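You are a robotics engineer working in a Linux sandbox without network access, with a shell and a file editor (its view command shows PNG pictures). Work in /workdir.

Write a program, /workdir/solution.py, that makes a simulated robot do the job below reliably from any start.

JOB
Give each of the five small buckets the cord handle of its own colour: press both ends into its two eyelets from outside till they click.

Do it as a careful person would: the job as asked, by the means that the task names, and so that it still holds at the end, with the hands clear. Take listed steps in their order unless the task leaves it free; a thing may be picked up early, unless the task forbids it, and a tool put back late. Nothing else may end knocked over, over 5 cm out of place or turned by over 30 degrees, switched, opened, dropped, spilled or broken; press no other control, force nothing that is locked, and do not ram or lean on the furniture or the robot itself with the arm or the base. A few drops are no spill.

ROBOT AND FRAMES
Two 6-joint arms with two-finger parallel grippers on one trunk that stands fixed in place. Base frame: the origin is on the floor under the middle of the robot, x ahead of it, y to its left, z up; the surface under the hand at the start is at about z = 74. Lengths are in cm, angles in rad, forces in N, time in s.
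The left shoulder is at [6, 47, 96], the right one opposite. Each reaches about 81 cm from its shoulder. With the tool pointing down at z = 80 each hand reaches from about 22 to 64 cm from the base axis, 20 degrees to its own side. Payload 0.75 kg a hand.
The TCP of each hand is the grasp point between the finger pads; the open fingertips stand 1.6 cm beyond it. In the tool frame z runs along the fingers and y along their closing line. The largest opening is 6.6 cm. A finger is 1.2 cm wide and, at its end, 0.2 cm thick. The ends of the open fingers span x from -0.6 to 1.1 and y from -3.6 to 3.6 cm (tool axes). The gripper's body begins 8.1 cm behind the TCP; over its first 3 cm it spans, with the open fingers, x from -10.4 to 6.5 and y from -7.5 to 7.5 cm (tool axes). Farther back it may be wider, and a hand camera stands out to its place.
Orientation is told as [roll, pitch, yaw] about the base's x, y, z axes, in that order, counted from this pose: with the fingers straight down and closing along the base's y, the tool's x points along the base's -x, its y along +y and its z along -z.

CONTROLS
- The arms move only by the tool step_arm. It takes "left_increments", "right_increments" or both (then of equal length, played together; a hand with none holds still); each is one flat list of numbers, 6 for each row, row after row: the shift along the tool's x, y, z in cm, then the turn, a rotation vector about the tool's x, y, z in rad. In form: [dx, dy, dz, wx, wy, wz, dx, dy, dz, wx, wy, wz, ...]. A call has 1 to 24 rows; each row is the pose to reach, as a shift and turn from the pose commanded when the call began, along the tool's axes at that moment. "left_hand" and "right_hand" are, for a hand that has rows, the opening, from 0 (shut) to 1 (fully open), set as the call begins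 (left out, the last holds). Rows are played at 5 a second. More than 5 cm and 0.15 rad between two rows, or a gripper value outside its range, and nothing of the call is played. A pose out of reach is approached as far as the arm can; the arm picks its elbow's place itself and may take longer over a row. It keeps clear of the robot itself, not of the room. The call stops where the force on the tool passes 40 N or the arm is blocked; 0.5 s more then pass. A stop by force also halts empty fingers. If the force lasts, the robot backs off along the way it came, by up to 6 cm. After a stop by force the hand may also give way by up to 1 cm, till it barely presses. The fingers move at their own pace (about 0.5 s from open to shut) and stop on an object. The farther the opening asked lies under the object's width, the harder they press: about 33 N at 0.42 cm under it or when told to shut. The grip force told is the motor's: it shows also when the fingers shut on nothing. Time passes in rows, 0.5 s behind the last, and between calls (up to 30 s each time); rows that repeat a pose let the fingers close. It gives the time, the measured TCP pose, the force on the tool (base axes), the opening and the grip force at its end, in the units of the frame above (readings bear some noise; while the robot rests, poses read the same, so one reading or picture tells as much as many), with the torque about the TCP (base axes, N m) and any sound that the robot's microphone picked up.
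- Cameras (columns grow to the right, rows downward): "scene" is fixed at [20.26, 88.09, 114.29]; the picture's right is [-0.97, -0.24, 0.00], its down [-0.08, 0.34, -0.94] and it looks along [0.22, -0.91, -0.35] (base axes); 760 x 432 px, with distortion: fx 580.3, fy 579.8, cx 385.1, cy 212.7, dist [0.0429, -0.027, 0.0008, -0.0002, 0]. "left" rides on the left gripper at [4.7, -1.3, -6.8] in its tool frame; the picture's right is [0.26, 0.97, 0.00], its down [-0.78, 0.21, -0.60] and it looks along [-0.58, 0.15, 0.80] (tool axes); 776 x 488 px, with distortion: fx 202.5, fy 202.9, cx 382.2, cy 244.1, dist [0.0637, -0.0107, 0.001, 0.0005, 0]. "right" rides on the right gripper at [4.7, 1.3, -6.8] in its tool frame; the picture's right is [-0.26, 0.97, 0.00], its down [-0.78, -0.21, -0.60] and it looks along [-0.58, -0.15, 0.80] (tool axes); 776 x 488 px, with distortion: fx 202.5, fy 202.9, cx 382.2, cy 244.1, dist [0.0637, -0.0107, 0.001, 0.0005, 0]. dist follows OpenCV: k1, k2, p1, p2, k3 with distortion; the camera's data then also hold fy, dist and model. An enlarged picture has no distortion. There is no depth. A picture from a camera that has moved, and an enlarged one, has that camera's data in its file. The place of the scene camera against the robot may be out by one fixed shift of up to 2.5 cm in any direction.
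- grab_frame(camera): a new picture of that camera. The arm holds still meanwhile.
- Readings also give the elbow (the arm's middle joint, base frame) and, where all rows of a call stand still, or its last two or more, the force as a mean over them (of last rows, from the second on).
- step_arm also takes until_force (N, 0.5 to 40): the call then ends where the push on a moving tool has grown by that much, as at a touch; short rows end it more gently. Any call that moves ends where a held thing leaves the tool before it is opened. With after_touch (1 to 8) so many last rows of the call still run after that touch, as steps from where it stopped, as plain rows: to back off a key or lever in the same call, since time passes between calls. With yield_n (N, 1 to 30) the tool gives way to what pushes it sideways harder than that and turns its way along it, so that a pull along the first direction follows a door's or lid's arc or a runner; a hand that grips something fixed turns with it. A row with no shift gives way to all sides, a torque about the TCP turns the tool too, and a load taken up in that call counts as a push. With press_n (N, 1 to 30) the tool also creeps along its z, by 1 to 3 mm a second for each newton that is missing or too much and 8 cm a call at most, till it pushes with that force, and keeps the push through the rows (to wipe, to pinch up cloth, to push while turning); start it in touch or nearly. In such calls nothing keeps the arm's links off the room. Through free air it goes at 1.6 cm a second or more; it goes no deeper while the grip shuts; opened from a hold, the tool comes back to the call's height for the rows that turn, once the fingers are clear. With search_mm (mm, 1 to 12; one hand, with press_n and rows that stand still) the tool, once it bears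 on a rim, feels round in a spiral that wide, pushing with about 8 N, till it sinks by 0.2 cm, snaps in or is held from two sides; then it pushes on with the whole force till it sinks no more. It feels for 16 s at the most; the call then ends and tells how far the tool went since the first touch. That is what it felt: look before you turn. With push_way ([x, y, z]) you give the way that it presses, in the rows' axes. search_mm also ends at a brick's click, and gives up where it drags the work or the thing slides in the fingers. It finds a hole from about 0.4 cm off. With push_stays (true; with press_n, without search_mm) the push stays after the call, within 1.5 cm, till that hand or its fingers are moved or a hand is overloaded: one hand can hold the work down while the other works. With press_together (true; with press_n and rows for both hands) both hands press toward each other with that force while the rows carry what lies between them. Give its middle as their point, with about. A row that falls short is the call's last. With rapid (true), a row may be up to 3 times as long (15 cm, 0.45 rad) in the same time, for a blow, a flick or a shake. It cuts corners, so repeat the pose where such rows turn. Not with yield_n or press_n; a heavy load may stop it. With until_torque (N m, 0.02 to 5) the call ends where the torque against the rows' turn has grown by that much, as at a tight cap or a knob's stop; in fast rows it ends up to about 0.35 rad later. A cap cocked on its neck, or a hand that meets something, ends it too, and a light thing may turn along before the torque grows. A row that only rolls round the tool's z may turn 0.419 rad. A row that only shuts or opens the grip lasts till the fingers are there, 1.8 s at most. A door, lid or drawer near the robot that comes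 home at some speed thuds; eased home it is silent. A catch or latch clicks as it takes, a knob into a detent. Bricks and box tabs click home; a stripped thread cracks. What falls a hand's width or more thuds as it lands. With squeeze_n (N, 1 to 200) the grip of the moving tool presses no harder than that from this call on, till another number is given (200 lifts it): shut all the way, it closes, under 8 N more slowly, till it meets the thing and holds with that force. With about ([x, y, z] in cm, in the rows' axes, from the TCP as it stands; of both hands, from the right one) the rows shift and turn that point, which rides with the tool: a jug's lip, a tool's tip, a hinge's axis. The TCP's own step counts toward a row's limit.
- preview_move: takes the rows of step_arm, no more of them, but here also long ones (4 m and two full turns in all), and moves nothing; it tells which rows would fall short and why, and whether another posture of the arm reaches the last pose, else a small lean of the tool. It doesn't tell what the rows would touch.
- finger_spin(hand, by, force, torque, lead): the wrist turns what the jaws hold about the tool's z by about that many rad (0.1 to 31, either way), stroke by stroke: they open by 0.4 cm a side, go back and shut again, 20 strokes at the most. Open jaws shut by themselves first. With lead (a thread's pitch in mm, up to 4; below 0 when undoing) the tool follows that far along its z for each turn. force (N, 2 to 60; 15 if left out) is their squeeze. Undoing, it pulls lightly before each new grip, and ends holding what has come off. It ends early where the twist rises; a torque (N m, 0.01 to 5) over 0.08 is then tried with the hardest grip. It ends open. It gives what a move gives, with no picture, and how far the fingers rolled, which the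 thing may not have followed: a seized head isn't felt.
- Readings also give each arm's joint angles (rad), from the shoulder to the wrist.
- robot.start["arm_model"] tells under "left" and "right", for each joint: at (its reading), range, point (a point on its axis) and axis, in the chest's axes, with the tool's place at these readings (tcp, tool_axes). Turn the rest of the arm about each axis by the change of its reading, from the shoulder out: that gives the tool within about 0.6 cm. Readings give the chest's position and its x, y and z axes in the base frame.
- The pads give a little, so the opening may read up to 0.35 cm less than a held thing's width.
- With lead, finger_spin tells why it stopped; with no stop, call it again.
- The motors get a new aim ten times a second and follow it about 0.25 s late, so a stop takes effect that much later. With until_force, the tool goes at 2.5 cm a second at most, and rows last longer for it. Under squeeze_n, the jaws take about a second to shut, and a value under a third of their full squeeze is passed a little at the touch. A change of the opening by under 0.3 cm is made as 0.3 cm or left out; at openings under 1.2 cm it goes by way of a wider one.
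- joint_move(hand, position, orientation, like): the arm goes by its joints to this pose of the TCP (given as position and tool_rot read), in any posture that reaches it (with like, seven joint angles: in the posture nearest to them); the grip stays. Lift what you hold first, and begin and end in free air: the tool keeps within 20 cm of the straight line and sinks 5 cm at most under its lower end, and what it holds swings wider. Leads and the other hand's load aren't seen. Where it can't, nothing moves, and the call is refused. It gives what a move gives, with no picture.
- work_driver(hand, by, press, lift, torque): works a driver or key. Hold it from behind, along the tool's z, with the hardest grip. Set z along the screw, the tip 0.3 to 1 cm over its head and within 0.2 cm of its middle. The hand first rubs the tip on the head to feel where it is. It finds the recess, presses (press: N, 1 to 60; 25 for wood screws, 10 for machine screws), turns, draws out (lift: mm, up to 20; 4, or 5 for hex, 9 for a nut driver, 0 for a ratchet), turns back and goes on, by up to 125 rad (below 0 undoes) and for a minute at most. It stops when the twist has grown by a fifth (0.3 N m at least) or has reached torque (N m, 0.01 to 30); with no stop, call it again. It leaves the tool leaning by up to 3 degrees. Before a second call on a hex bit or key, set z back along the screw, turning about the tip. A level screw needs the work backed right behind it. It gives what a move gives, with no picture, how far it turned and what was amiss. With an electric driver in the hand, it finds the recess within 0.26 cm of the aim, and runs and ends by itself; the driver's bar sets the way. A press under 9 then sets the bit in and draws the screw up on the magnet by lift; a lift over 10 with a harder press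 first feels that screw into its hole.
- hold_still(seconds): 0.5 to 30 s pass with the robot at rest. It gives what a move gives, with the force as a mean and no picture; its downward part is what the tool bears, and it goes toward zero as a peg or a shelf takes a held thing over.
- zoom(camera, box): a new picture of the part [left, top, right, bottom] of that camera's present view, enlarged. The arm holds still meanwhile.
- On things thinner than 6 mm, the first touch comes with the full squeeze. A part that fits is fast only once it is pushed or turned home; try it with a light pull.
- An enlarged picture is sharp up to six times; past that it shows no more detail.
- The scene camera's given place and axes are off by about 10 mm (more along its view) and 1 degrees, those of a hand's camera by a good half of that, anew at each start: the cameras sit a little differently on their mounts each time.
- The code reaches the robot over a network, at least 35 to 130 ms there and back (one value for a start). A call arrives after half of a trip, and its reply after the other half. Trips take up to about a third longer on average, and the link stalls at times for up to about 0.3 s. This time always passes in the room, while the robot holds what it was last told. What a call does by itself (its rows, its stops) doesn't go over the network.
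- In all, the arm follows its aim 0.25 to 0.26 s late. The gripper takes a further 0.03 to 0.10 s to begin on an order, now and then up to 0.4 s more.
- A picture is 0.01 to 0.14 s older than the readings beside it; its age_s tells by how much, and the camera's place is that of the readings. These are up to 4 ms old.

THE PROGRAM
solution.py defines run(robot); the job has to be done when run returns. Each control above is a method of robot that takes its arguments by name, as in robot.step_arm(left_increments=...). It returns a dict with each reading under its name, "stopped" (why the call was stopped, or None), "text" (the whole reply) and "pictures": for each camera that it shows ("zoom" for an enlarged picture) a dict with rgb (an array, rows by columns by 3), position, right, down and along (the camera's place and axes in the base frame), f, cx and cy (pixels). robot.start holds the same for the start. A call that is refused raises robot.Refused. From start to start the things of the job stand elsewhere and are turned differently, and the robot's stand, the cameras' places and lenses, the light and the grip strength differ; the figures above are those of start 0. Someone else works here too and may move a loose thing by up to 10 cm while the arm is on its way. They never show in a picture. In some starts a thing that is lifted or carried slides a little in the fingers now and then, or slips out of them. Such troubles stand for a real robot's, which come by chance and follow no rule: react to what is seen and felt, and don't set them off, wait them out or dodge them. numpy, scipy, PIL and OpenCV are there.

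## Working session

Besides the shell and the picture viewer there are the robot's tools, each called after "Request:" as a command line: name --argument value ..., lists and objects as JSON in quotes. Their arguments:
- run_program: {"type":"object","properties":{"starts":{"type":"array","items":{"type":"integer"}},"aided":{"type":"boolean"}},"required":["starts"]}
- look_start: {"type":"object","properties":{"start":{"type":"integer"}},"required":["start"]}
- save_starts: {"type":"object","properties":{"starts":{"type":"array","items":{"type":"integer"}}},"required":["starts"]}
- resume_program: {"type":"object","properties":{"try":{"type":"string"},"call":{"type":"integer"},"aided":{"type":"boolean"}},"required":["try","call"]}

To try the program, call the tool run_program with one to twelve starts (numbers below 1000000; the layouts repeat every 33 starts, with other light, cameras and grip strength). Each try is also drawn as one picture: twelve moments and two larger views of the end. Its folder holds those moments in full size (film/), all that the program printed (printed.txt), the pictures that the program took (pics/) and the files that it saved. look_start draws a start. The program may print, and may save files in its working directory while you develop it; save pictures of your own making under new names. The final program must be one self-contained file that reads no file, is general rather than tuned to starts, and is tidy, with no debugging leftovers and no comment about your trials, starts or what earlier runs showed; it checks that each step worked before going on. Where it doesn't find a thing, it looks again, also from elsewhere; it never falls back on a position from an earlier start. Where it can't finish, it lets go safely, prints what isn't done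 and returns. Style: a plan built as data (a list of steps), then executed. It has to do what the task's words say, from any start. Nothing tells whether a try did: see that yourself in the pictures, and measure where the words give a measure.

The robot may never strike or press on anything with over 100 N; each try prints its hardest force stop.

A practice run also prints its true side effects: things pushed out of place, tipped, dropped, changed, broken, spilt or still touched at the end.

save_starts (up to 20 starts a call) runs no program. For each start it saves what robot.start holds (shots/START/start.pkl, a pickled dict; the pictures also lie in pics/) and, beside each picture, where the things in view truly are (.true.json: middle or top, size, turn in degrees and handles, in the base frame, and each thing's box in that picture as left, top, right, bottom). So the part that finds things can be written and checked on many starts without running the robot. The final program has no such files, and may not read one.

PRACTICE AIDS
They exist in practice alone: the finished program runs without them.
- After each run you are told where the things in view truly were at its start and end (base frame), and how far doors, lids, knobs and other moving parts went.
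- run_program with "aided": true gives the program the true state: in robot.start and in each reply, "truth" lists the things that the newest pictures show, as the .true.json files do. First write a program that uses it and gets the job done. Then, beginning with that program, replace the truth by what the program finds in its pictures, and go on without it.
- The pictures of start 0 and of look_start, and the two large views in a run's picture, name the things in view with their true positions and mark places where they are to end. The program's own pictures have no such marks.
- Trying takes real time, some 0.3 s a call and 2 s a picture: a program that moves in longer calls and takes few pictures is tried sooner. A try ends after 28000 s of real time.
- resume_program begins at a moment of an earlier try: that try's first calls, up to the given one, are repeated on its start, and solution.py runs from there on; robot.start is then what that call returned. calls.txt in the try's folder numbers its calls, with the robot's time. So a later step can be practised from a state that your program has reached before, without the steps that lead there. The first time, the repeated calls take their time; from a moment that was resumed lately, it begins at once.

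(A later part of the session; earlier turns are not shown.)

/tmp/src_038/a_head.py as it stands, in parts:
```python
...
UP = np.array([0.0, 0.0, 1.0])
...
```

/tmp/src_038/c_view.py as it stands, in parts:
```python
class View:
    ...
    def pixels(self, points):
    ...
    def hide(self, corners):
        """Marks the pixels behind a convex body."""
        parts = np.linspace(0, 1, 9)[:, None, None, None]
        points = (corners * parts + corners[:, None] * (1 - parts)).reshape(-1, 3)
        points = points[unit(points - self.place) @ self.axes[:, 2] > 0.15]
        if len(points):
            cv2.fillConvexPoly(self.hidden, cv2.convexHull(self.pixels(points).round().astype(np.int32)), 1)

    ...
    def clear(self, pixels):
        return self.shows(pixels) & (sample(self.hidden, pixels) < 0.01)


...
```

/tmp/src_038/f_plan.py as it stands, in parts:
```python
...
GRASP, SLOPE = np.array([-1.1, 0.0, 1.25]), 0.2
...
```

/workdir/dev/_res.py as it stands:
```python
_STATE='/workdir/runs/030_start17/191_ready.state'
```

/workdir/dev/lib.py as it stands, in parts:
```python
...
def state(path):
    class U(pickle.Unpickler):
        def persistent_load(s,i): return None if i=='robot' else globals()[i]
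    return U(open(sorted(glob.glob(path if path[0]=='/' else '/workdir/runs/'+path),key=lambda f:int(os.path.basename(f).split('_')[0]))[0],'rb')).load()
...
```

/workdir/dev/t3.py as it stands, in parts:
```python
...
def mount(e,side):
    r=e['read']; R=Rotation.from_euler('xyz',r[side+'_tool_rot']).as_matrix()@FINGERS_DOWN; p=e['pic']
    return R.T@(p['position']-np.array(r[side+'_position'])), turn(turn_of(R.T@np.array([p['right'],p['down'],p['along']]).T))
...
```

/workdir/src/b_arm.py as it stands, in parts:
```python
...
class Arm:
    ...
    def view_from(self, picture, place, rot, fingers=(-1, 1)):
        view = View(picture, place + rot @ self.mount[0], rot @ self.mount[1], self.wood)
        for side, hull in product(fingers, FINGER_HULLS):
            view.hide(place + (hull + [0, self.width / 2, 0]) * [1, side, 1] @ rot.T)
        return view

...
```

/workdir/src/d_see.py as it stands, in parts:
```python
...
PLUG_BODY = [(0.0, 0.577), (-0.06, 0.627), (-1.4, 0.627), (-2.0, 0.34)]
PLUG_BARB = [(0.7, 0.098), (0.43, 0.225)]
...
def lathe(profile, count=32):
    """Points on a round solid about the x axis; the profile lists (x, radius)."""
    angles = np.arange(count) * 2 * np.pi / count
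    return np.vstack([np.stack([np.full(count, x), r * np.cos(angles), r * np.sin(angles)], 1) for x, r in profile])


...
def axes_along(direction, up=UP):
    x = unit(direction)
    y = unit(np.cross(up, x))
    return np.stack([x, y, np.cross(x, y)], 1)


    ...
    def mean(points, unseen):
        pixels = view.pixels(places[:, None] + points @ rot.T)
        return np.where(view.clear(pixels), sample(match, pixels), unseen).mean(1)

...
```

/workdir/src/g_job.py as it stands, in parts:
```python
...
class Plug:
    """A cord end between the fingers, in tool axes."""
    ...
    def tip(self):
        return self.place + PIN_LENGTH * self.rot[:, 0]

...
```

```bash
cd /workdir; sed -n 300,600p src/g_job.py; cat dev/ed.py dev/lib.py
```

```text
def pin_pose(arm, eye, roll, offset=(0, 0, 0)):
    """The tool's pose with its pin in line with an eyelet, at some offset in the eyelet's axes."""
    place, axes = eye
    rot = plug_grasp(place, -axes, np.clip(arm.plug.slope, 0.0, 0.45), roll)[1]
    return place + axes @ offset - rot @ arm.plug.tip, rot


def come_round(arms, eyes, roll, back, height):
    """Takes each loose pin to the robot's side of its eyelet, so that the cord hangs clear of the bucket."""
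    offsets = {arm: [-PIN_LENGTH, 0, max(2 * (height - 8), 0.25)] if arm.plug.seated else [1.4, arm.sign * back, height] for arm in arms}
    arms[0].rig.go({arm: pin_pose(arm, eyes[arm], roll, offsets[arm]) for arm in arms}, pace=2.0)
    check_grips(arms[0].rig)


def follow_bucket(scene, bucket, eyes):
    """Notes where the bucket has got to, which must still suit both hands."""
    if not bucket.seated:
        (left, left_axes), (right, right_axes) = (eyes[arm] for arm in scene.rig.arms)
        bucket.stands_at((left + right) / 2)
        bucket.angle = bearing(left_axes[:, 0] - right_axes[:, 0])
        if not stands_ready(scene, bucket):
            raise Trouble(f"the {bucket.colour} bucket has slid from its place")


def find_eyelets(scene, bucket, eyes):
    """Each hand looks for its eyelet over the edge of its fingers; the one tells where the other must be."""
    blind = arms = scene.rig.loose_holders()
    for height, search in ((8.0, 2.4), (11.0, 4.0)):
        if blind:
            come_round(arms, eyes, bucket.roll, 7.0, height)
            blind = sight_eyelets(blind, eyes, search, 0.5)
        if len(blind) == 1 and len(arms) == 2:
            place, axes = eyes[blind[0].other]
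            eyes[blind[0]] = place - 2 * EYE_OUT * axes[:, 0], axes * [-1, -1, 1]
        follow_bucket(scene, bucket, eyes)
    if blind:
        bucket.allowance = None
        raise Trouble(f"an eyelet of the {bucket.colour} bucket was not found")
    come_round(arms, eyes, bucket.roll, 6.5, 1.5)


def line_up(arm, eye, roll, gap):
    """Joint readings with the pin before an eyelet, from which it goes in straight while the shoulder rests."""
    joints = arm.posture(*pin_pose(arm, eye, roll))
    if joints is None:
        raise Trouble(f"the {arm.side} hand cannot reach its eyelet")
    return arm.shifted(joints, arm.plug.tip, gap * eye[1][:, 0], Arm.WITHOUT_SHOULDER)


def before(eye, gap):
    """The place to aim a pin at; it is a hair above the eyelet's middle, as the hand sinks when it pushes."""
    return eye[0] + eye[1] @ [gap, 0, 0.04]


def pin_offset(arm, eye, gap=0.0):
    return (arm.at(arm.plug.tip) - before(eye, gap)) @ eye[1]


def aim_pins(rig, eyes, roll):
    """Brings each loose pin close before its hole. Tells whether the holes stayed in sight."""
    arms = rig.loose_holders()
    for _ in range(2):
        rig.drive({arm: line_up(arm, eyes[arm], roll, 1.4) for arm in arms}, pace=1.0, least=5)
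        if sight_eyelets(arms, eyes, 1.0):
            return False
        if all(np.linalg.norm(pin_offset(arm, eyes[arm], 1.4)) < 0.7 for arm in arms):
            break
    for arm in arms:
        measure_plug(arm)
        if arm.plug.fault > 1.2:
            raise Trouble(f"the plug has shifted in the {arm.side} hand")
    for gap in (1.1, 0.85, 0.45, 0.25, 0.25, 0.25, 0.25, 0.25):
        astray = [arm for arm in arms if (np.abs(pin_offset(arm, eyes[arm], gap)) > [0.1, 0.07, 0.07]).any()]
        if astray:
            rig.nudge({arm: (arm.plug.tip, before(eyes[arm], gap)) for arm in astray})
        if gap == 0.85:
            sight_eyelets(arms, eyes, 0.3)
    return True


def enter_holes(rig, eyes):
    """Sets the loose pins in and tells by how much each misses. Two go in at one stroke, or they would fling the light bucket aside."""
    arms, routes, misses = rig.loose_holders(), {}, {}
    mode = int(_tm.time() * 1000) % 2 + 1 if len(arms) == 2 else 0; was = [pin_offset(arm, eyes[arm]) for arm in arms]
    for arm in arms:
        way = arm.shifted(arm.joints, arm.plug.tip, before(eyes[arm], -0.35) - arm.at(arm.plug.tip), Arm.WITHOUT_SHOULDER) - arm.joints
        start = arm.joints + arm.trim + arm.lead(arm.joints, 0.8 * np.tanh(way / 0.003))
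        routes[arm] = [arm.chain(start + part * way)[:2] for part in ((0.2, 0.5, 0.8, 1.2), (1.8, 1, 1), (2.6, 1, 1))[mode]]
    rig.play(routes)
    for arm in arms:
        tip = arm.at(arm.plug.tip)
        misses[arm] = np.linalg.norm(hole_beside(eyelet_view(arm, tip, 4.0), tip, eyes[arm][1]))
    note("ENTER", mode, [round(float(misses[arm]), 2) for arm in arms], was, [pin_offset(arm, eyes[arm]) for arm in arms])
    return misses


def squeeze(rig, eyes, most, clicks):
    """Presses the plugs toward each other with growing force till so many have clicked, then eases off."""
    base = {arm: arm.inverse(*arm.aim) for arm in rig.arms}
    lean = {arm: -arm.GIVE * (eyes[arm][1][:, 0] @ arm.jacobian(arm.joints, arm.plug.tip)[:3]) for arm in rig.arms}
    for force in (7, 12, *range(15, most + 1, 2)):
        rig.play({arm: arm.route(base[arm] + force * lean[arm], 3) for arm in rig.arms})
        note("squeeze", force, [(pin_offset(arm, eyes[arm]).round(2), (arm.read("contact_force") @ eyes[arm][1]).round()) for arm in rig.arms])
        if rig.heard.count("snap") >= clicks or sum(pin_offset(arm, eyes[arm])[0] for arm in rig.arms) < -2.2:
            break
    rig.play({arm: arm.route(base[arm] + 4 * lean[arm], 4) for arm in rig.arms})


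def back_off(rig, eyes, distance):
    """Draws the loose plugs back by this much in all. Tells how far they gave."""
    arms, was = rig.loose_holders(), sum(pin_offset(arm, eyes[arm])[0] for arm in rig.arms)
    rig.nudge({arm: (arm.plug.tip, arm.at(arm.plug.tip) + eyes[arm][1] @ [distance / len(arms), 0, 0.05]) for arm in arms}, rows=5)
    note("BACK", distance, round(was, 2), round(sum(pin_offset(arm, eyes[arm])[0] for arm in rig.arms) - was, 2))
    return sum(pin_offset(arm, eyes[arm])[0] for arm in rig.arms) - was


def press_once(rig, bucket, eyes):
    """One go at the holes. A plug counts as home when it has clicked and stays in under a light pull."""
    arms, rig.heard = rig.loose_holders(), ""
    misses = enter_holes(rig, eyes)
    inside = sum(miss < 0.19 for miss in misses.values())
    if "snap" in rig.heard or inside and max(misses.values()) < 0.7:
        squeeze(rig, eyes, min(19 + 2 * bucket.squeezes, 25), max(inside, 1))
        bucket.squeezes += "snap" not in rig.heard
        note("RESULT", bucket.colour, rig.heard.count("snap"))
    if "snap" not in rig.heard:
        back_off(rig, eyes, 1.6 * len(arms))
    elif back_off(rig, eyes, 1.0) < 0.55:
        bucket.seated = 2
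    else:
        back_off(rig, eyes, 0.6)
        for arm in arms:
            eyes[arm] = arm.at(arm.plug.tip) - 1.4 * eyes[arm][1][:, 0], eyes[arm][1]
        if len(arms) == 2:
            fast = min(sight_eyelets(arms, eyes, 1.2) or arms, key=misses.get)
            fast.plug.seated, bucket.seated, bucket.angle = True, 1, bearing(eyes[fast][1][:, 0])
            eyes[fast] = fast.at(fast.plug.place), eyes[fast][1]
            note("FAST", fast.side)


def press_ends_in(scene, bucket):
    rig = scene.rig
    if bucket.seated == 2:
        return
    eyes = {arm: bucket.eyelet([0, arm.sign, 0]) for arm in rig.arms}
    come_round(rig.arms, eyes, bucket.roll, 6.0, 15.0)
    if bucket.seated:
        come_round(rig.arms, eyes, bucket.roll, 7.0, 8.0)
    find_eyelets(scene, bucket, eyes)
    for _ in range(10):
        if aim_pins(rig, eyes, bucket.roll):
            press_once(rig, bucket, eyes)
        if bucket.seated == 2:
            return
        check_grips(rig)
        if sight_eyelets(rig.loose_holders(), eyes, 1.2, 0.55):
            find_eyelets(scene, bucket, eyes)
        follow_bucket(scene, bucket, eyes)
    raise Trouble(f"the {bucket.colour} cord's pins keep missing the holes")


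def release_ends(scene, bucket):
    rig = scene.rig
    arms = rig.holders()
    for arm in arms:
        arm.plug = None
    if arms:
        rig.play({arm: [arm.aim] * 4 for arm in arms}, PLUG_OPENING)
        rig.go({arm: (arm.at([1.0, 0, -5]), arm.pose[1]) for arm in arms}, pace=1.5)
        rig.go({arm: (arm.at([6.0, 0, -7]), arm.pose[1]) for arm in arms})


def move_to_rest(scene, bucket):
    spot = plan_rest_spot(scene, bucket)
    home, angle = bucket.home or (bucket.place, bucket.angle)
    swing = (angle - bucket.angle) % np.pi
    swings = {swing + half + extra: 8 * abs(extra) for half in (0, -np.pi) for extra in (0, -0.4, 0.4)}
    plan = spot and plan_carry(scene, bucket, scene.rig.arms, spot[1], swings)
    note("back plan", spot and spot[1] - home, plan and (plan[0], plan[1].side, plan[2:]))
    if plan:
        plan[1].other.park()
        sight_bucket(scene, bucket, plan[1])
        bucket.home = bucket.home or (bucket.place, bucket.angle)
        plan = plan_carry(scene, bucket, [plan[1]], spot[1], swings)
    if not plan:
        raise Trouble(f"the {bucket.colour} bucket cannot be put aside")
    carry(scene, bucket, *plan[1:])
    sight_bucket(scene, bucket, plan[1])


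def make_room(scene, bucket):
    """Moves a bucket aside if it keeps the hands from both ends of this one's cord."""
    plan = plan_pick(scene, bucket)
    if not bucket.ends or plan and plan[0] < 30:
        return
    near = [other for other in scene.standing() if min(np.linalg.norm(other.place - place) for place, _ in bucket.ends) < 22]
    spots = {other: plan_rest_spot(scene, other) for other in near}
    choice = cheapest((spot[0], other) for other, spot in spots.items() if spot)
    note("room", plan and plan[0], pick_costs(scene), {other.colour: spot for other, spot in spots.items()})
    if choice and choice[0] < pick_costs(scene) - 5:
        move_to_rest(scene, choice[1])


def put_back(scene, bucket):
    if np.linalg.norm(bucket.place - bucket.home[0]) > 3:
        scene.look_again(CORD_VIEWS)
        move_to_rest(scene, bucket)


def lay_down(scene, bucket):
    """Lowers what the hands hold to a free part of the table, and lets go."""
    rig = scene.rig
    if len(rig.holders()) == 2:
        leave_end_hanging(rig.loose_holders()[0])
    for arm in rig.holders():
        arm.other.park()
        places = plan_grid((scene.near + 6, -21), (45, 21.1), 1.0, RIM_Z).reshape(-1, 3)
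        centre = places[standing_costs(scene, bucket if arm.plug.seated else None, places).argmin()]
        rot = facing(-arm.sign * np.pi / 2, SLOPE)
        if arm.plug.seated:
            bucket.place, bucket.angle = centre, arm.sign * np.pi / 2
        for aside, height in ((7.3, 30), (7.3, 0.2)) if arm.plug.seated else ((0, 35), (0, 20), (5, -8)):
            arm.go(centre + [0, arm.sign * aside, height], rot, pace=2.0)
    release_ends(scene, bucket)


def recover(scene, bucket):
    """Brings the hands into a known state after a trouble, and looks at the table again."""
    rig = scene.rig
    rig.wait(0.5)
    for arm in rig.arms:
        if arm.load is not None:
            set_down(arm)
        if arm.plug and arm.width < 0.75:
            let_go(arm)
    if bucket.seated == 2 or bucket.seated and rig.holders() == rig.loose_holders():
        release_ends(scene, bucket)
    if len(rig.holders()) == 2:
        hold_abreast(rig)
    else:
        bucket.taken = bool(rig.holders() or bucket.seated)
        for arm in rig.free_arms() + rig.holders():
            arm.park()
        scene.look_again(varied(BUCKET_VIEWS + CORD_VIEWS + (SIDE_VIEWS if bucket.troubles > 1 else []), bucket.troubles))


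STEPS = [make_room, pick_cord, bring_bucket, take_both_ends, press_ends_in, release_ends, put_back]
MOST_TROUBLES = 6


def make_plan(scene):
    """All steps for each bucket, beginning with the cords that are easiest to get at."""
    def difficulty(bucket):
        plan = plan_pick(scene, bucket)
        return plan[0] + 0.2 * abs(plan[2][0][1]) if plan else np.inf

    return [(step, bucket) for bucket in sorted(scene.buckets, key=difficulty) for step in STEPS]


def mend_plan(scene, plan, bucket):
    """The plan after a trouble: this bucket's steps again, at once or after the others', or none if it is given up."""
    others = [entry for entry in plan if entry[1] is not bucket]
    again = [(step, bucket) for step in STEPS]
    if bucket.troubles > MOST_TROUBLES + 2:
        return []
    if bucket.troubles > MOST_TROUBLES:
        return [(recover, bucket), (lay_down, bucket)] + others
    if scene.rig.holders() or bucket.troubles % 2:
        return [(recover, bucket)] + again + others
    return [(recover, bucket)] + others + again


def execute(scene, plan):
    while plan:
        step, bucket = plan.pop(0)
        checkpoint(scene, bucket.colour + "_" + step.__name__, [(step, bucket)] + plan)
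        try:
            step(scene, bucket)
        except (Trouble, scene.rig.robot.Refused) as trouble:
            note("TROUBLE", bucket.colour, step.__name__, trouble)
            bucket.troubles += 1
            plan = mend_plan(scene, plan, bucket)


def wind_up(scene):
    """Lets go, takes both hands clear and tells what is not done."""
    for arm in scene.rig.arms:
        with suppress(Trouble, scene.rig.robot.Refused):
            if arm.plug or arm.load:
                let_go(arm)
            arm.park()
    for bucket in scene.buckets:
        if bucket.seated < 2:
            print(f"Not done: the {bucket.colour} bucket's handle has {bucket.seated} of its 2 ends in.")
def sub(f,a,b,new):
    s=open(f).read(); i=s.index(a); j=s.index(b,i) if b else len(s); open(f,'w').write(s[:i]+new+s[j:])
def rep(f,a,b):
    s=open(f).read(); assert s.count(a)==1,(a,s.count(a)); open(f,'w').write(s.replace(a,b))
A,B,C,D,E,F,G=['/workdir/src/'+n+'.py' for n in 'a_head b_arm c_view d_see e_survey f_plan g_job'.split()]
import pickle,glob,json,os,sys
src=''.join(open(f).read() for f in sorted(glob.glob('/workdir/src/*.py')))
exec(compile(src,'SRC','exec'))
np.set_printoptions(suppress=True,linewidth=200,precision=3)
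def note(*a): pass
class FR:
    def __init__(s,start): s.start=start
def load(run):
    run=run if run.startswith('/') else '/workdir/runs/'+run
    d=pickle.load(open(run+'/log.pkl','rb'))
    fs=[f for f in sorted(glob.glob(run+'/pics/*.png'),key=lambda f:int(os.path.basename(f).split('_')[0]))]
    es=[e for e in d['log'] if 'pic' in e]
    fs=fs[len(fs)-len(es):]
    last=d['start']
    for i,e in enumerate(d['log']):
        e['i']=i+1+d.get('base',0)
        if 'left_position' in e: last=e
        if 'pic' in e: e['file']=fs[e['npic']]; e['read']=last
    d['pics']=es
    return d
def rgb(e): return cv2.imread(e['file'])[...,::-1].copy()
def plot(series,name='/workdir/dev/m.jpg',n=3,w=420,h=300):
    ims=[]
    for title,sets in series:
        im=np.full((h,w,3),255,np.uint8)
        X=np.concatenate([np.array(s[0],float) for s in sets]);Y=np.concatenate([np.array(s[1],float) for s in sets])
        x0,x1,y0,y1=X.min(),X.max()+1e-9,Y.min(),Y.max()+1e-9
        f=lambda x,y:(int(10+(x-x0)/(x1-x0)*(w-20)),int(h-10-(y-y0)/(y1-y0)*(h-40)))
        cv2.line(im,f(x0,0),f(x1,0),(200,200,200));cv2.line(im,f(0,y0),f(0,y1),(200,200,200))
        for k,s in enumerate(sets):
            for x,y in zip(*s): cv2.circle(im,f(x,y),2,[(0,0,255),(0,150,0),(255,0,0),(0,150,255),(200,0,200),(0,0,0)][k%6],-1)
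        cv2.putText(im,f'{title} x[{x0:.3g},{x1:.3g}] y[{y0:.3g},{y1:.3g}]',(3,15),0,.45,(0,0,0))
        cv2.rectangle(im,(0,0),(w-1,h-1),(0,0,0)); ims.append(im)
    while len(ims)%n: ims.append(ims[0]*0)
    cv2.imwrite(name,np.vstack([np.hstack(ims[i:i+n]) for i in range(0,len(ims),n)]))
def tile(ims,n=2,w=776,h=None,name='/workdir/dev/m.jpg',labels=None):
    h=h or int(w*488/776); out=[]
    for k,im in enumerate(ims):
        if im.ndim==2: im=np.dstack([im]*3)
        s=min(w/im.shape[1],h/im.shape[0]); im=cv2.resize(im.astype(np.uint8),None,fx=s,fy=s,interpolation=cv2.INTER_AREA)[:h,:w]
        o=np.zeros((h,w,3),np.uint8); o[:im.shape[0],:im.shape[1]]=im[...,::-1]
        if labels: cv2.putText(o,str(labels[k]),(4,14),0,0.45,(0,0,0),3); cv2.putText(o,str(labels[k]),(4,14),0,0.45,(255,255,255),1)
        out.append(o)
    while len(out)%n: out.append(out[0]*0)
    cv2.imwrite(name,np.vstack([np.hstack(out[i:i+n]) for i in range(0,len(out),n)]),[1,92])
def toolpose(e,side):
    r=e['read'] if 'read' in e else e
    return np.array(r[side+'_position']),Rotation.from_euler('xyz',r[side+'_tool_rot']).as_matrix()@FINGERS_DOWN
def mount0(e,side):
    t,R=toolpose(e,side); p=e['pic']
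    return R.T@(p['position']-t), turn(turn_of(R.T@np.array([p['right'],p['down'],p['along']]).T))
def dots(im,uv,c=(0,255,255),r=1):
    for u in np.asarray(uv).reshape(-1,2):
        if np.isfinite(u).all() and abs(u).max()<5000: cv2.circle(im,tuple(u.round().astype(int)),r,c,-1)
def truth0(n,name='cord end'):
    T={}
    for c in ('scene','left','right'):
        for t in json.load(open(f'/workdir/shots/{n%33}/pics/000_{c}.true.json'))['things']:
            if t['name']==name: T[tuple(t['centre'])]=t
    return list(T.values())
class Replay:
    def __init__(s,run,n):
        s.d=load(run); s.start=dict(s.d['start'],pictures=pickle.load(open(f'/workdir/shots/{n%33}/start.pkl','rb'))['pictures']); s.i=0
    def __getattr__(s,name):
        def call(**k):
            e=s.d['log'][s.i]; s.i+=1; assert e['call']==name,(s.i,name,e['call'])
            if 'pic' in e: e=dict(e,pictures={'zoom' if name=='zoom' else k['camera']:dict(e['pic'],rgb=rgb(e))})
            return e
        return call
def state(path):
    class U(pickle.Unpickler):
        def persistent_load(s,i): return None if i=='robot' else globals()[i]
    return U(open(sorted(glob.glob(path if path[0]=='/' else '/workdir/runs/'+path),key=lambda f:int(os.path.basename(f).split('_')[0]))[0],'rb')).load()
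def checkpoint(*a): pass
def viewof(rig,e):
    rig.reading=e['read']; a=getattr(rig,e['args']['camera']); return a.view(dict(e['pic'],rgb=rgb(e))),a
def track(run):
    """per step_arm call and arm: dict(i, side, order, q0, q, F, rows)"""
    d=load(run); sc=state(run+'/*.state'); rig=sc.rig; rig.reading=d['start']; out=[]
    aim={a:a.chain(a.joints+[0,-.012,0,0,0,0])[:2] for a in rig.arms}; q={a:a.joints for a in rig.arms}
    for e in d['log']:
        if e['call']!='step_arm': continue
        rig.reading=e
        for a in rig.arms:
            inc=e['args'].get(a.side+'_increments'); o0=a.inverse(*aim[a])
            if inc: p,r=aim[a]; aim[a]=(p+r@inc[-6:-3],r@turn(inc[-3:]))
            out.append(dict(i=e['i'],arm=a,order=a.inverse(*aim[a]),o0=o0,q0=q[a],q=a.joints,F=a.read('contact_force'),rows=len(inc or [])//6,w=a.width,run=run)); q[a]=a.joints
            if e['stopped']: aim[a]=a.told
    return out
def drawscene(S):
    im=np.full((300,750,3),200,np.uint8); px=lambda p:(int((75-p[1])*5),int((75-p[0])*5))
    C=dict(green=(0,160,0),yellow=(230,210,0),orange=(255,100,0),purple=(130,0,200),black=(0,0,0))
    cv2.rectangle(im,px((S.near,S.sides[0])),px((90,S.sides[1])),(100,60,0))
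    for y,x in zip(*S.far): cv2.circle(im,px((x,y)),0,(0,0,255))
    for b in S.buckets:
        for p in b.cord: cv2.circle(im,px(p),0,C[b.colour])
        if b.place is not None:
            cv2.circle(im,px(b.place),30,C[b.colour],2); cv2.line(im,px(b.place-8*heading(b.angle)),px(b.place+8*heading(b.angle)),C[b.colour],1+b.seated)
        for p,r in b.ends: cv2.line(im,px(p),px(p+3*r[:,0]),(255,0,0),1); cv2.circle(im,px(p-r[:,0]),7,C[b.colour],1)
    return im
```

```bash
cd /workdir; ls runs | tail -15; for d in runs/038*; do echo $d; done; cd dev; cat > t40.py <<'E'
from lib import *
for d in sorted(glob.glob('/workdir/runs/038*')):
    S=state(d+'/*.state')
    print(os.path.basename(d),[ (a.mount[0].round(2)) for a in S.rig.arms])
E
OMP_NUM_THREADS=1 python3 t40.py; cat pic.py; cat lg.sh; cat res.py; cat ents.py
```

```text
037_start108
037_start110
037_start111
037_start99
038_start132
038_start133
038_start134
038_start135
038_start136
038_start137
038_start138
038_start139
038_start140
038_start141
038_start142
runs/038_start132
runs/038_start133
runs/038_start134
runs/038_start135
runs/038_start136
runs/038_start137
runs/038_start138
runs/038_start139
runs/038_start140
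runs/038_start141
runs/038_start142
038_start132 [array([ 4.94, -1.19, -6.75]), array([ 3.04,  1.31, -5.97])]
038_start133 [array([ 4.61, -1.11, -6.83]), array([ 4.37,  1.9 , -6.22])]
038_start134 [array([ 4.62, -1.32, -6.57]), array([ 4.2 ,  0.92, -5.4 ])]
038_start135 [array([ 4.74, -0.75, -6.19]), array([ 3.73,  1.04, -5.65])]
038_start136 [array([ 5.47, -1.37, -7.34]), array([ 3.61,  1.5 , -6.97])]
038_start137 [array([ 4.47, -1.07, -6.35]), array([ 5.59,  1.98, -7.3 ])]
038_start138 [array([ 4.44, -1.63, -7.13]), array([ 3.81,  2.03, -6.36])]
038_start139 [array([ 3.99, -0.98, -6.99]), array([ 4.05,  0.8 , -7.01])]
038_start140 [array([ 4.72, -1.26, -5.8 ]), array([ 4.67,  2.3 , -7.22])]
038_start141 [array([ 4.54, -1.36, -6.86]), array([ 4.98,  1.54, -6.64])]
038_start142 [array([ 4.  , -1.22, -6.46]), array([ 5.3 ,  1.4 , -7.11])]
from lib import *
# pic.py cols width run:ids ...
n=int(sys.argv[1]); w=int(sys.argv[2]); Q=[];L=[]
for s in sys.argv[3:]:
    run,ids=s.split(':'); run=sorted(glob.glob('/workdir/runs/'+run))[0]; P=load(run)['pics']
    for t in ids.split(','):
        a,b=(t.split('-')+[t])[:2]
        for e in P:
            if int(a)<=e['i']<=int(b): Q.append(rgb(e)); L.append(f"{run.split('start')[-1]}:{e['i']} {e['args']['camera'][0]}")
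tile(Q,n,w,labels=L)
#!/bin/bash
# lg.sh RUN from to [all]
awk -v a=$2 -v b=$3 '{n=substr($1,2)+0; if ($1 ~ /^\[/ && n>=a && n<=b) print}' /workdir/runs/$1/log.txt | ( [ -z "$4" ] && grep -v "  to " || cat ) | sed -E 's/ +/ /g; s/\[ /[/g; s/ \]/]/g; s/([0-9]\.[0-9][0-9])[0-9]+/\1/g; s/[()]//g' | cut -c1-190
import sys,glob,os
# res.py RUNGLOB STATEGLOB  -> builds solution.py that resumes there
f=sorted(glob.glob(f'/workdir/runs/{sys.argv[1]}/{sys.argv[2]}.state'),key=lambda f:int(os.path.basename(f).split('_')[0]))[0]
open('/workdir/dev/_res.py','w').write(f'_STATE={f!r}\n')
os.system('/workdir/dev/mk.sh dev/_res.py '+sys.argv[3]); print(f)
import sys,glob,re,collections
C=collections.defaultdict(list); B=[]
for run in sorted(glob.glob('/workdir/runs/'+sys.argv[1]+'*')):
    out=''
    for l in open(run+'/log.txt'):
        w=l.split()
        if 'STATE' in l and 'press_ends' in l: out+='\n   '+w[0]+w[2][:3]+' '
        if ' ENTER ' in l:
            m=eval(re.search(r'ENTER \d+ (\[.*?\])',l).group(1)); out+=f' m{w[2]}:'+'/'.join(f'{x:.2f}'[1:] if x<1 else '1+' for x in m); C[w[2]].append(m)
        if ' RESULT ' in l: out+='='+w[3]
        if ' BACK 1.0' in l: out+=f'(b{w[4]})'
        if ' FAST ' in l: out+='F'
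    if len(sys.argv)>2: print(run[-8:],''.join('\n'+x for x in out.split('\n') if ':' in x))
for k,v in sorted(C.items()): print('mode',k,len(v),'all in',sum(max(m)<.19 for m in v),'one+washer',sum(min(m)<.19<=max(m)<.7 for m in v))
```

```bash
cd /workdir/dev; cat > t41.py <<'E'
from lib import *
S=state('038_start133/*.state')
arm=S.rig.right
S.rig.reading=dict(S.rig.reading); S.rig.reading['right_grip_width']=1.12
pic=dict(rgb=np.zeros((488,776,3)),f=500,cx=388,cy=244)
asides=np.arange(-2.4,0.61,0.3)
print(asides)
for m in [(4.7,0.8,-6.8),(4.7,1.3,-6.8),(4.7,1.6,-6.8),(3.04,1.31,-5.97),(3.6,1.5,-6.97),(4.37,1.9,-6.22),(5.59,1.98,-7.3),(3.81,2.03,-6.36),(4.67,2.3,-7.22),(4.7,2.7,-6.8),(3.5,2.3,-6.8),(3.5,2.3,-5.8)]:
    arm.mount=(np.array(m),arm.mount[1])
    axes=axes_along([-np.cos(.2),0,np.sin(.2)],-UP)
    plug=Plug(GRASP,axes)
    view=arm.view_from(pic,np.zeros(3),np.eye(3))
    view.hide(plug.place+1.06*lathe(PLUG_BODY+PLUG_BARB,12)@plug.rot.T)
    for gap in (1.4,0.85):
        ring=lathe([(0,.28),(0,.7)],16)
        pts=plug.tip+(ring+[gap,0,0])@plug.rot.T+asides[:,None,None]*[0,1,0]
        print(m,gap,view.clear(view.pixels(pts)).mean(1).round(2))
    view=arm.view_from(pic,np.zeros(3),np.eye(3))
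    print('    tip seen',view.clear(view.pixels(plug.tip[None])), 'plug',view.clear(view.pixels(plug.place+lathe(PLUG_BODY,12)@plug.rot.T)).mean())
E
OMP_NUM_THREADS=1 python3 t41.py; ./lg.sh 038_start140 100 230 | head -70
```

```text
[-2.4 -2.1 -1.8 -1.5 -1.2 -0.9 -0.6 -0.3 -0.   0.3  0.6]
(4.7, 0.8, -6.8) 1.4 [0.   0.   0.09 0.19 0.5  0.81 0.91 1.   0.97 0.84 0.56]
(4.7, 0.8, -6.8) 0.85 [0.   0.   0.   0.16 0.38 0.62 0.81 0.94 0.88 0.81 0.56]
    tip seen [ True] plug 0.8541666666666666
(4.7, 1.3, -6.8) 1.4 [0.   0.   0.16 0.38 0.62 0.84 1.   1.   0.88 0.72 0.41]
(4.7, 1.3, -6.8) 0.85 [0.   0.   0.09 0.16 0.47 0.81 0.88 0.94 0.81 0.69 0.47]
    tip seen [ True] plug 0.8333333333333334
(4.7, 1.6, -6.8) 1.4 [0.   0.06 0.16 0.44 0.72 0.91 1.   0.91 0.81 0.5  0.19]
(4.7, 1.6, -6.8) 0.85 [0.   0.   0.09 0.28 0.56 0.84 0.91 0.88 0.78 0.53 0.25]
    tip seen [ True] plug 0.7083333333333334
(3.04, 1.31, -5.97) 1.4 [0.   0.12 0.31 0.59 0.84 1.   1.   1.   0.88 0.66 0.41]
(3.04, 1.31, -5.97) 0.85 [0.   0.   0.16 0.38 0.62 0.84 1.   1.   0.88 0.66 0.41]
    tip seen [ True] plug 0.8125
(3.6, 1.5, -6.97) 1.4 [0.   0.09 0.31 0.56 0.84 0.97 1.   0.94 0.84 0.53 0.28]
(3.6, 1.5, -6.97) 0.85 [0.   0.   0.16 0.38 0.62 0.84 1.   0.94 0.84 0.56 0.28]
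    tip seen [ True] plug 0.7708333333333334
(4.37, 1.9, -6.22) 1.4 [0.   0.12 0.38 0.59 0.84 0.88 0.84 0.47 0.16 0.09 0.  ]
(4.37, 1.9, -6.22) 0.85 [0.   0.   0.16 0.38 0.62 0.88 0.78 0.56 0.34 0.16 0.  ]
    tip seen [ True] plug 0.6041666666666666
(5.59, 1.98, -7.3) 1.4 [0.   0.06 0.16 0.44 0.78 0.91 0.91 0.81 0.47 0.16 0.09]
(5.59, 1.98, -7.3) 0.85 [0.   0.   0.09 0.31 0.56 0.81 0.88 0.75 0.5  0.25 0.12]
    tip seen [ True] plug 0.6666666666666666
(3.81, 2.03, -6.36) 1.4 [0.   0.06 0.12 0.22 0.22 0.19 0.09 0.03 0.   0.   0.  ]
(3.81, 2.03, -6.36) 0.85 [0.   0.06 0.09 0.31 0.5  0.5  0.31 0.09 0.06 0.   0.  ]
    tip seen [False] plug 0.5208333333333334
(4.67, 2.3, -7.22) 1.4 [0.   0.16 0.31 0.47 0.47 0.41 0.22 0.09 0.   0.   0.  ]
(4.67, 2.3, -7.22) 0.85 [0.   0.03 0.16 0.44 0.62 0.69 0.5  0.25 0.09 0.   0.  ]
    tip seen [False] plug 0.5625
(4.7, 2.7, -6.8) 1.4 [0.09 0.16 0.41 0.47 0.28 0.16 0.   0.   0.   0.   0.  ]
(4.7, 2.7, -6.8) 0.85 [0.   0.09 0.22 0.41 0.47 0.28 0.16 0.   0.   0.   0.  ]
    tip seen [False] plug 0.4791666666666667
(3.5, 2.3, -6.8) 1.4 [0. 0. 0. 0. 0. 0. 0. 0. 0. 0. 0.]
(3.5, 2.3, -6.8) 0.85 [0. 0. 0. 0. 0. 0. 0. 0. 0. 0. 0.]
    tip seen [False] plug 0.3125
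(3.5, 2.3, -5.8) 1.4 [0.06 0.19 0.12 0.03 0.06 0.   0.   0.   0.   0.   0.  ]
(3.5, 2.3, -5.8) 0.85 [0.   0.06 0.19 0.09 0.03 0.09 0.   0.   0.   0.   0.  ]
    tip seen [False] plug 0.375
[100] eyelet right [38.80 -2.12 84.39] [-0.07 -0.99 0.00] 5 0.06 rel [-1.45 0.89 0.99]
[101] eyelet left [39.26 9.18 82.97] [0.10 0.99 0.00] 40 0.82 rel [-1.37 -0.04 0.03]
[102] eyelet right [38.62 -2.27 84.90] [-0.18 -0.98 0.00] 4 0.1 rel [-1.35 0.56 1.50]
[104] eyelet left [39.27 9.19 83.04] [0.09 0.99 0.00] 45 0.97 rel [-1.33 -6.82 -7.83]
[105] eyelet right [37.91 -2.24 83.36] [-0.11 -0.99 0.] 45 0.95 rel [-1.35 7.02 -8.01]
[105] ready? [38.59 3.47 84.55] 1.46 0.0 6.0
[105] ready? [38.59 3.47 84.55] 1.46 0.0 6.0
[106] ready? [38.59 3.47 84.55] 1.46 0.0 6.0
[108] eyelet left [39.24 9.16 83.02] [0.09 0.99 0.00] 38 0.82 rel [-1.49 -0.03 0.01]
[109] eyelet right [38.89 -1.89 84.25] [-0.04 -0.99 0.] 6 0.06 rel [-1.59 1.04 0.87]
[110] eyelet left [39.23 9.16 83.03] [0.10 0.99 0.00] 39 0.82 rel [-1.49 -0.02 0.01]
[111] eyelet right [39.06 -1.55 84.32] [-0.08 -0.99 0.] 4 0.09 rel [-1.98 1.12 0.95]
[113] eyelet left [39.23 9.18 83.06] [0.09 0.99 0.00] 45 0.97 rel [-1.39 -7.06 -7.86]
[114] eyelet right [37.95 -2.25 83.37] [-0.11 -0.99 0.00] 45 0.95 rel [-1.44 6.87 -7.87]
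[114] ready? [38.59 3.46 84.55] 1.46 0.0 6.0
[114] ready? [38.59 3.46 84.55] 1.46 0.0 6.0
[115] ready? [38.59 3.46 84.55] 1.46 0.0 6.0
[117] eyelet left [39.23 9.16 83.00] [0.1 0.99 0.00] 39 0.82 rel [-1.30 -0.02 0.07]
[118] eyelet right [38.80 -2.19 84.39] [-0.06 -0.99 0.00] 5 0.06 rel [-1.46 0.90 0.99]
[119] eyelet left [39.22 9.17 83.02] [0.10 0.99 0.00] 39 0.82 rel [-1.29 -0.01 0.08]
[120] eyelet right [38.79 -2.21 84.40] [-0.05 -0.99 0.00] 4 0.01 rel [-1.43 0.91 1.00]
[122] eyelet left [39.26 9.22 83.06] [0.09 0.99 0.00] 45 0.97 rel [-1.40 -6.99 -7.89]
[123] eyelet right [37.94 -2.22 83.42] [-0.11 -0.99 0.00] 45 0.95 rel [-1.47 6.83 -7.81]
[123] ready? [38.60 3.50 84.55] 1.46 0.0 6.0
[123] ready? [38.60 3.50 84.55] 1.46 0.0 6.0
[124] ready? [38.60 3.50 84.55] 1.46 0.0 6.0
[126] eyelet left [39.23 9.15 82.97] [0.10 0.99 0.00] 39 0.82 rel [-1.42 -0.03 -0.10]
[127] eyelet right [38.71 -2.50 84.52] [-0.07 -0.99 0.00] 4 0.01 rel [-1.24 0.76 1.13]
[128] eyelet left [39.22 9.14 82.96] [0.09 0.99 0.00] 39 0.82 rel [-1.44 -0.01 -0.11]
[129] eyelet right [38.95 -2.01 84.69] [-0.15 -0.98 0.00] 5 0.13 rel [-1.83 0.81 1.31]
[131] eyelet left [39.25 9.20 83.02] [0.09 0.99 0.00] 45 0.97 rel [-1.31 -6.94 -7.86]
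[132] eyelet right [37.96 -2.25 83.41] [-0.11 -0.99 0.00] 45 0.96 rel [-1.47 6.94 -7.99]
[132] ready? [38.61 3.47 84.55] 1.46 0.0 6.0
[132] ready? [38.61 3.47 84.55] 1.46 0.0 6.0
[133] ready? [38.61 3.47 84.55] 1.46 0.0 6.0
[135] eyelet left [39.28 9.14 82.98] [0.10 0.99 0.00] 40 0.82 rel [-1.38 -0.06 0.08]
[136] eyelet right [38.86 -2.01 84.25] [-0.07 -0.99 0.00] 5 0.02 rel [-1.6 0.99 0.89]
[137] eyelet left [39.26 9.13 82.97] [0.09 0.99 0.00] 39 0.82 rel [-1.39 -0.04 0.07]
[138] eyelet right [39.06 -2.57 84.41] [-0.13 -0.99 0.00] 4 0.08 rel [-1.12 1.18 1.05]
[140] eyelet left [39.25 9.21 83.01] [0.09 0.99 0.00] 45 0.97 rel [-1.34 -6.89 -7.84]
[141] eyelet right [37.95 -2.25 83.39] [-0.11 -0.99 0.00] 45 0.94 rel [-1.33 6.84 -8.02]
[141] ready? [38.60 3.48 84.55] 1.46 0.0 6.0
[141] ready? [38.60 3.48 84.55] 1.46 0.0 6.0
[142] ready? [38.60 3.48 84.55] 1.46 0.0 6.0
[144] eyelet left [39.25 9.16 83.01] [0.10 0.99 0.00] 39 0.79 rel [-1.40 -0.00 0.11]
[145] eyelet right [38.73 -2.12 84.31] [-0.04 -0.99 0.00] 6 0.04 rel [-1.55 1.01 0.91]
[146] eyelet left [39.19 9.13 82.97] [0.09 0.99 0.00] 38 0.69 rel [-1.44 0.07 0.06]
[147] eyelet right [38.56 -2.22 84.85] [-0.13 -0.99 0.00] 4 0.12 rel [-1.51 0.71 1.45]
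[149] eyelet left [39.24 9.20 83.02] [0.09 0.99 0.00] 45 0.98 rel [-1.25 -7.01 -7.83]
[150] eyelet right [37.95 -2.25 83.37] [-0.11 -0.99 0.00] 45 0.95 rel [-1.29 6.95 -8.10]
[150] ready? [38.60 3.47 84.55] 1.46 0.0 6.0
[150] ready? [38.60 3.47 84.55] 1.46 0.0 6.0
[151] ready? [38.60 3.47 84.55] 1.46 0.0 6.0
[153] eyelet left [39.26 9.15 82.98] [0.10 0.99 0.00] 39 0.79 rel [-1.44 0.01 0.01]
[154] eyelet right [38.65 -2.43 84.52] [-0.06 -0.99 0.00] 5 0.02 rel [-1.30 0.81 1.09]
[155] eyelet left [39.24 9.15 82.97] [0.09 0.99 0.00] 39 0.73 rel [-1.45 0.02 0.00]
[156] eyelet right [38.91 -1.92 84.62] [-0.11 -0.99 0.00] 4 0.09 rel [-1.88 0.94 1.19]
[158] eyelet left [39.25 9.19 83.01] [0.09 0.99 0.00] 45 0.97 rel [-1.42 -7.04 -8.02]
[159] eyelet right [37.96 -2.26 83.31] [-0.11 -0.99 0.00] 45 0.95 rel [-1.31 6.92 -8.05]
[159] ready? [38.60 3.46 84.55] 1.46 0.0 6.0
[159] ready? [38.60 3.46 84.55] 1.46 0.0 6.0
[160] ready? [38.60 3.46 84.55] 1.46 0.0 6.0
[162] eyelet left [39.25 9.16 83.01] [0.10 0.99 0.00] 40 0.88 rel [-1.34 -0.13 0.17]
[163] eyelet right [38.72 -2.82 83.76] [-0.10 -0.99 0.00] 2 0.02 rel [-0.96 0.78 0.40]
[164] eyelet left [39.23 9.15 83.00] [0.10 0.99 0.00] 40 0.89 rel [-1.35 -0.12 0.17]
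[165] eyelet right [38.75 -2.30 84.81] [-0.15 -0.98 0.00] 4 0.1 rel [-1.50 0.69 1.45]
[167] eyelet left [39.21 9.23 83.03] [0.09 0.99 0.00] 45 0.97 rel [-1.36 -7.19 -7.97]
[168] eyelet right [37.96 -2.25 83.37] [-0.11 -0.99 0.00] 45 0.96 rel [-1.41 7.13 -7.95]
[168] ready? [38.59 3.49 84.55] 1.46 0.0 6.0
[168] ready? [38.59 3.49 84.55] 1.46 0.0 6.0
```

```bash
cd /workdir/dev; grep -n "eyelet right" ../runs/038_start138/log.txt | head -8;  OMP_NUM_THREADS=1 python3 pic.py 3 560 038_start140:105,109,111 038_start140:20-24 038_start138:20-24
```

```text
77:[86] eyelet right [ 39.866 -15.148  83.224] [ 0.133 -0.991  0.031] 32 0.44 rel [-2.34   6.803 -8.08 ]
81:[88] eyelet right [ 39.791 -15.166  83.262] [ 0.133 -0.991  0.022] 45 0.93 rel [ -2.365   6.685 -10.768]
88:[92] eyelet right [ 41.052 -14.896  83.413] [ 0.137 -0.99   0.022] 6 0.05 rel [-1.33   1.358  0.218]
90:[94] eyelet right [ 41.051 -15.179  83.666] [ 0.142 -0.99   0.022] 6 0.08 rel [-1.038  1.324  0.465]
94:[97] eyelet right [ 39.934 -15.003  83.037] [ 0.131 -0.991  0.018] 44 0.86 rel [-1.499  7.142 -8.202]
103:[101] eyelet right [ 41.071 -14.98   83.448] [ 0.133 -0.991  0.018] 6 0.08 rel [-1.05   1.281  0.471]
105:[103] eyelet right [ 41.075 -15.037  83.5  ] [ 0.138 -0.99   0.018] 5 0.08 rel [-0.986  1.282  0.521]
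109:[106] eyelet right [ 39.908 -15.049  83.097] [ 0.133 -0.991  0.019] 45 0.83 rel [-1.392  6.952 -7.913]
```

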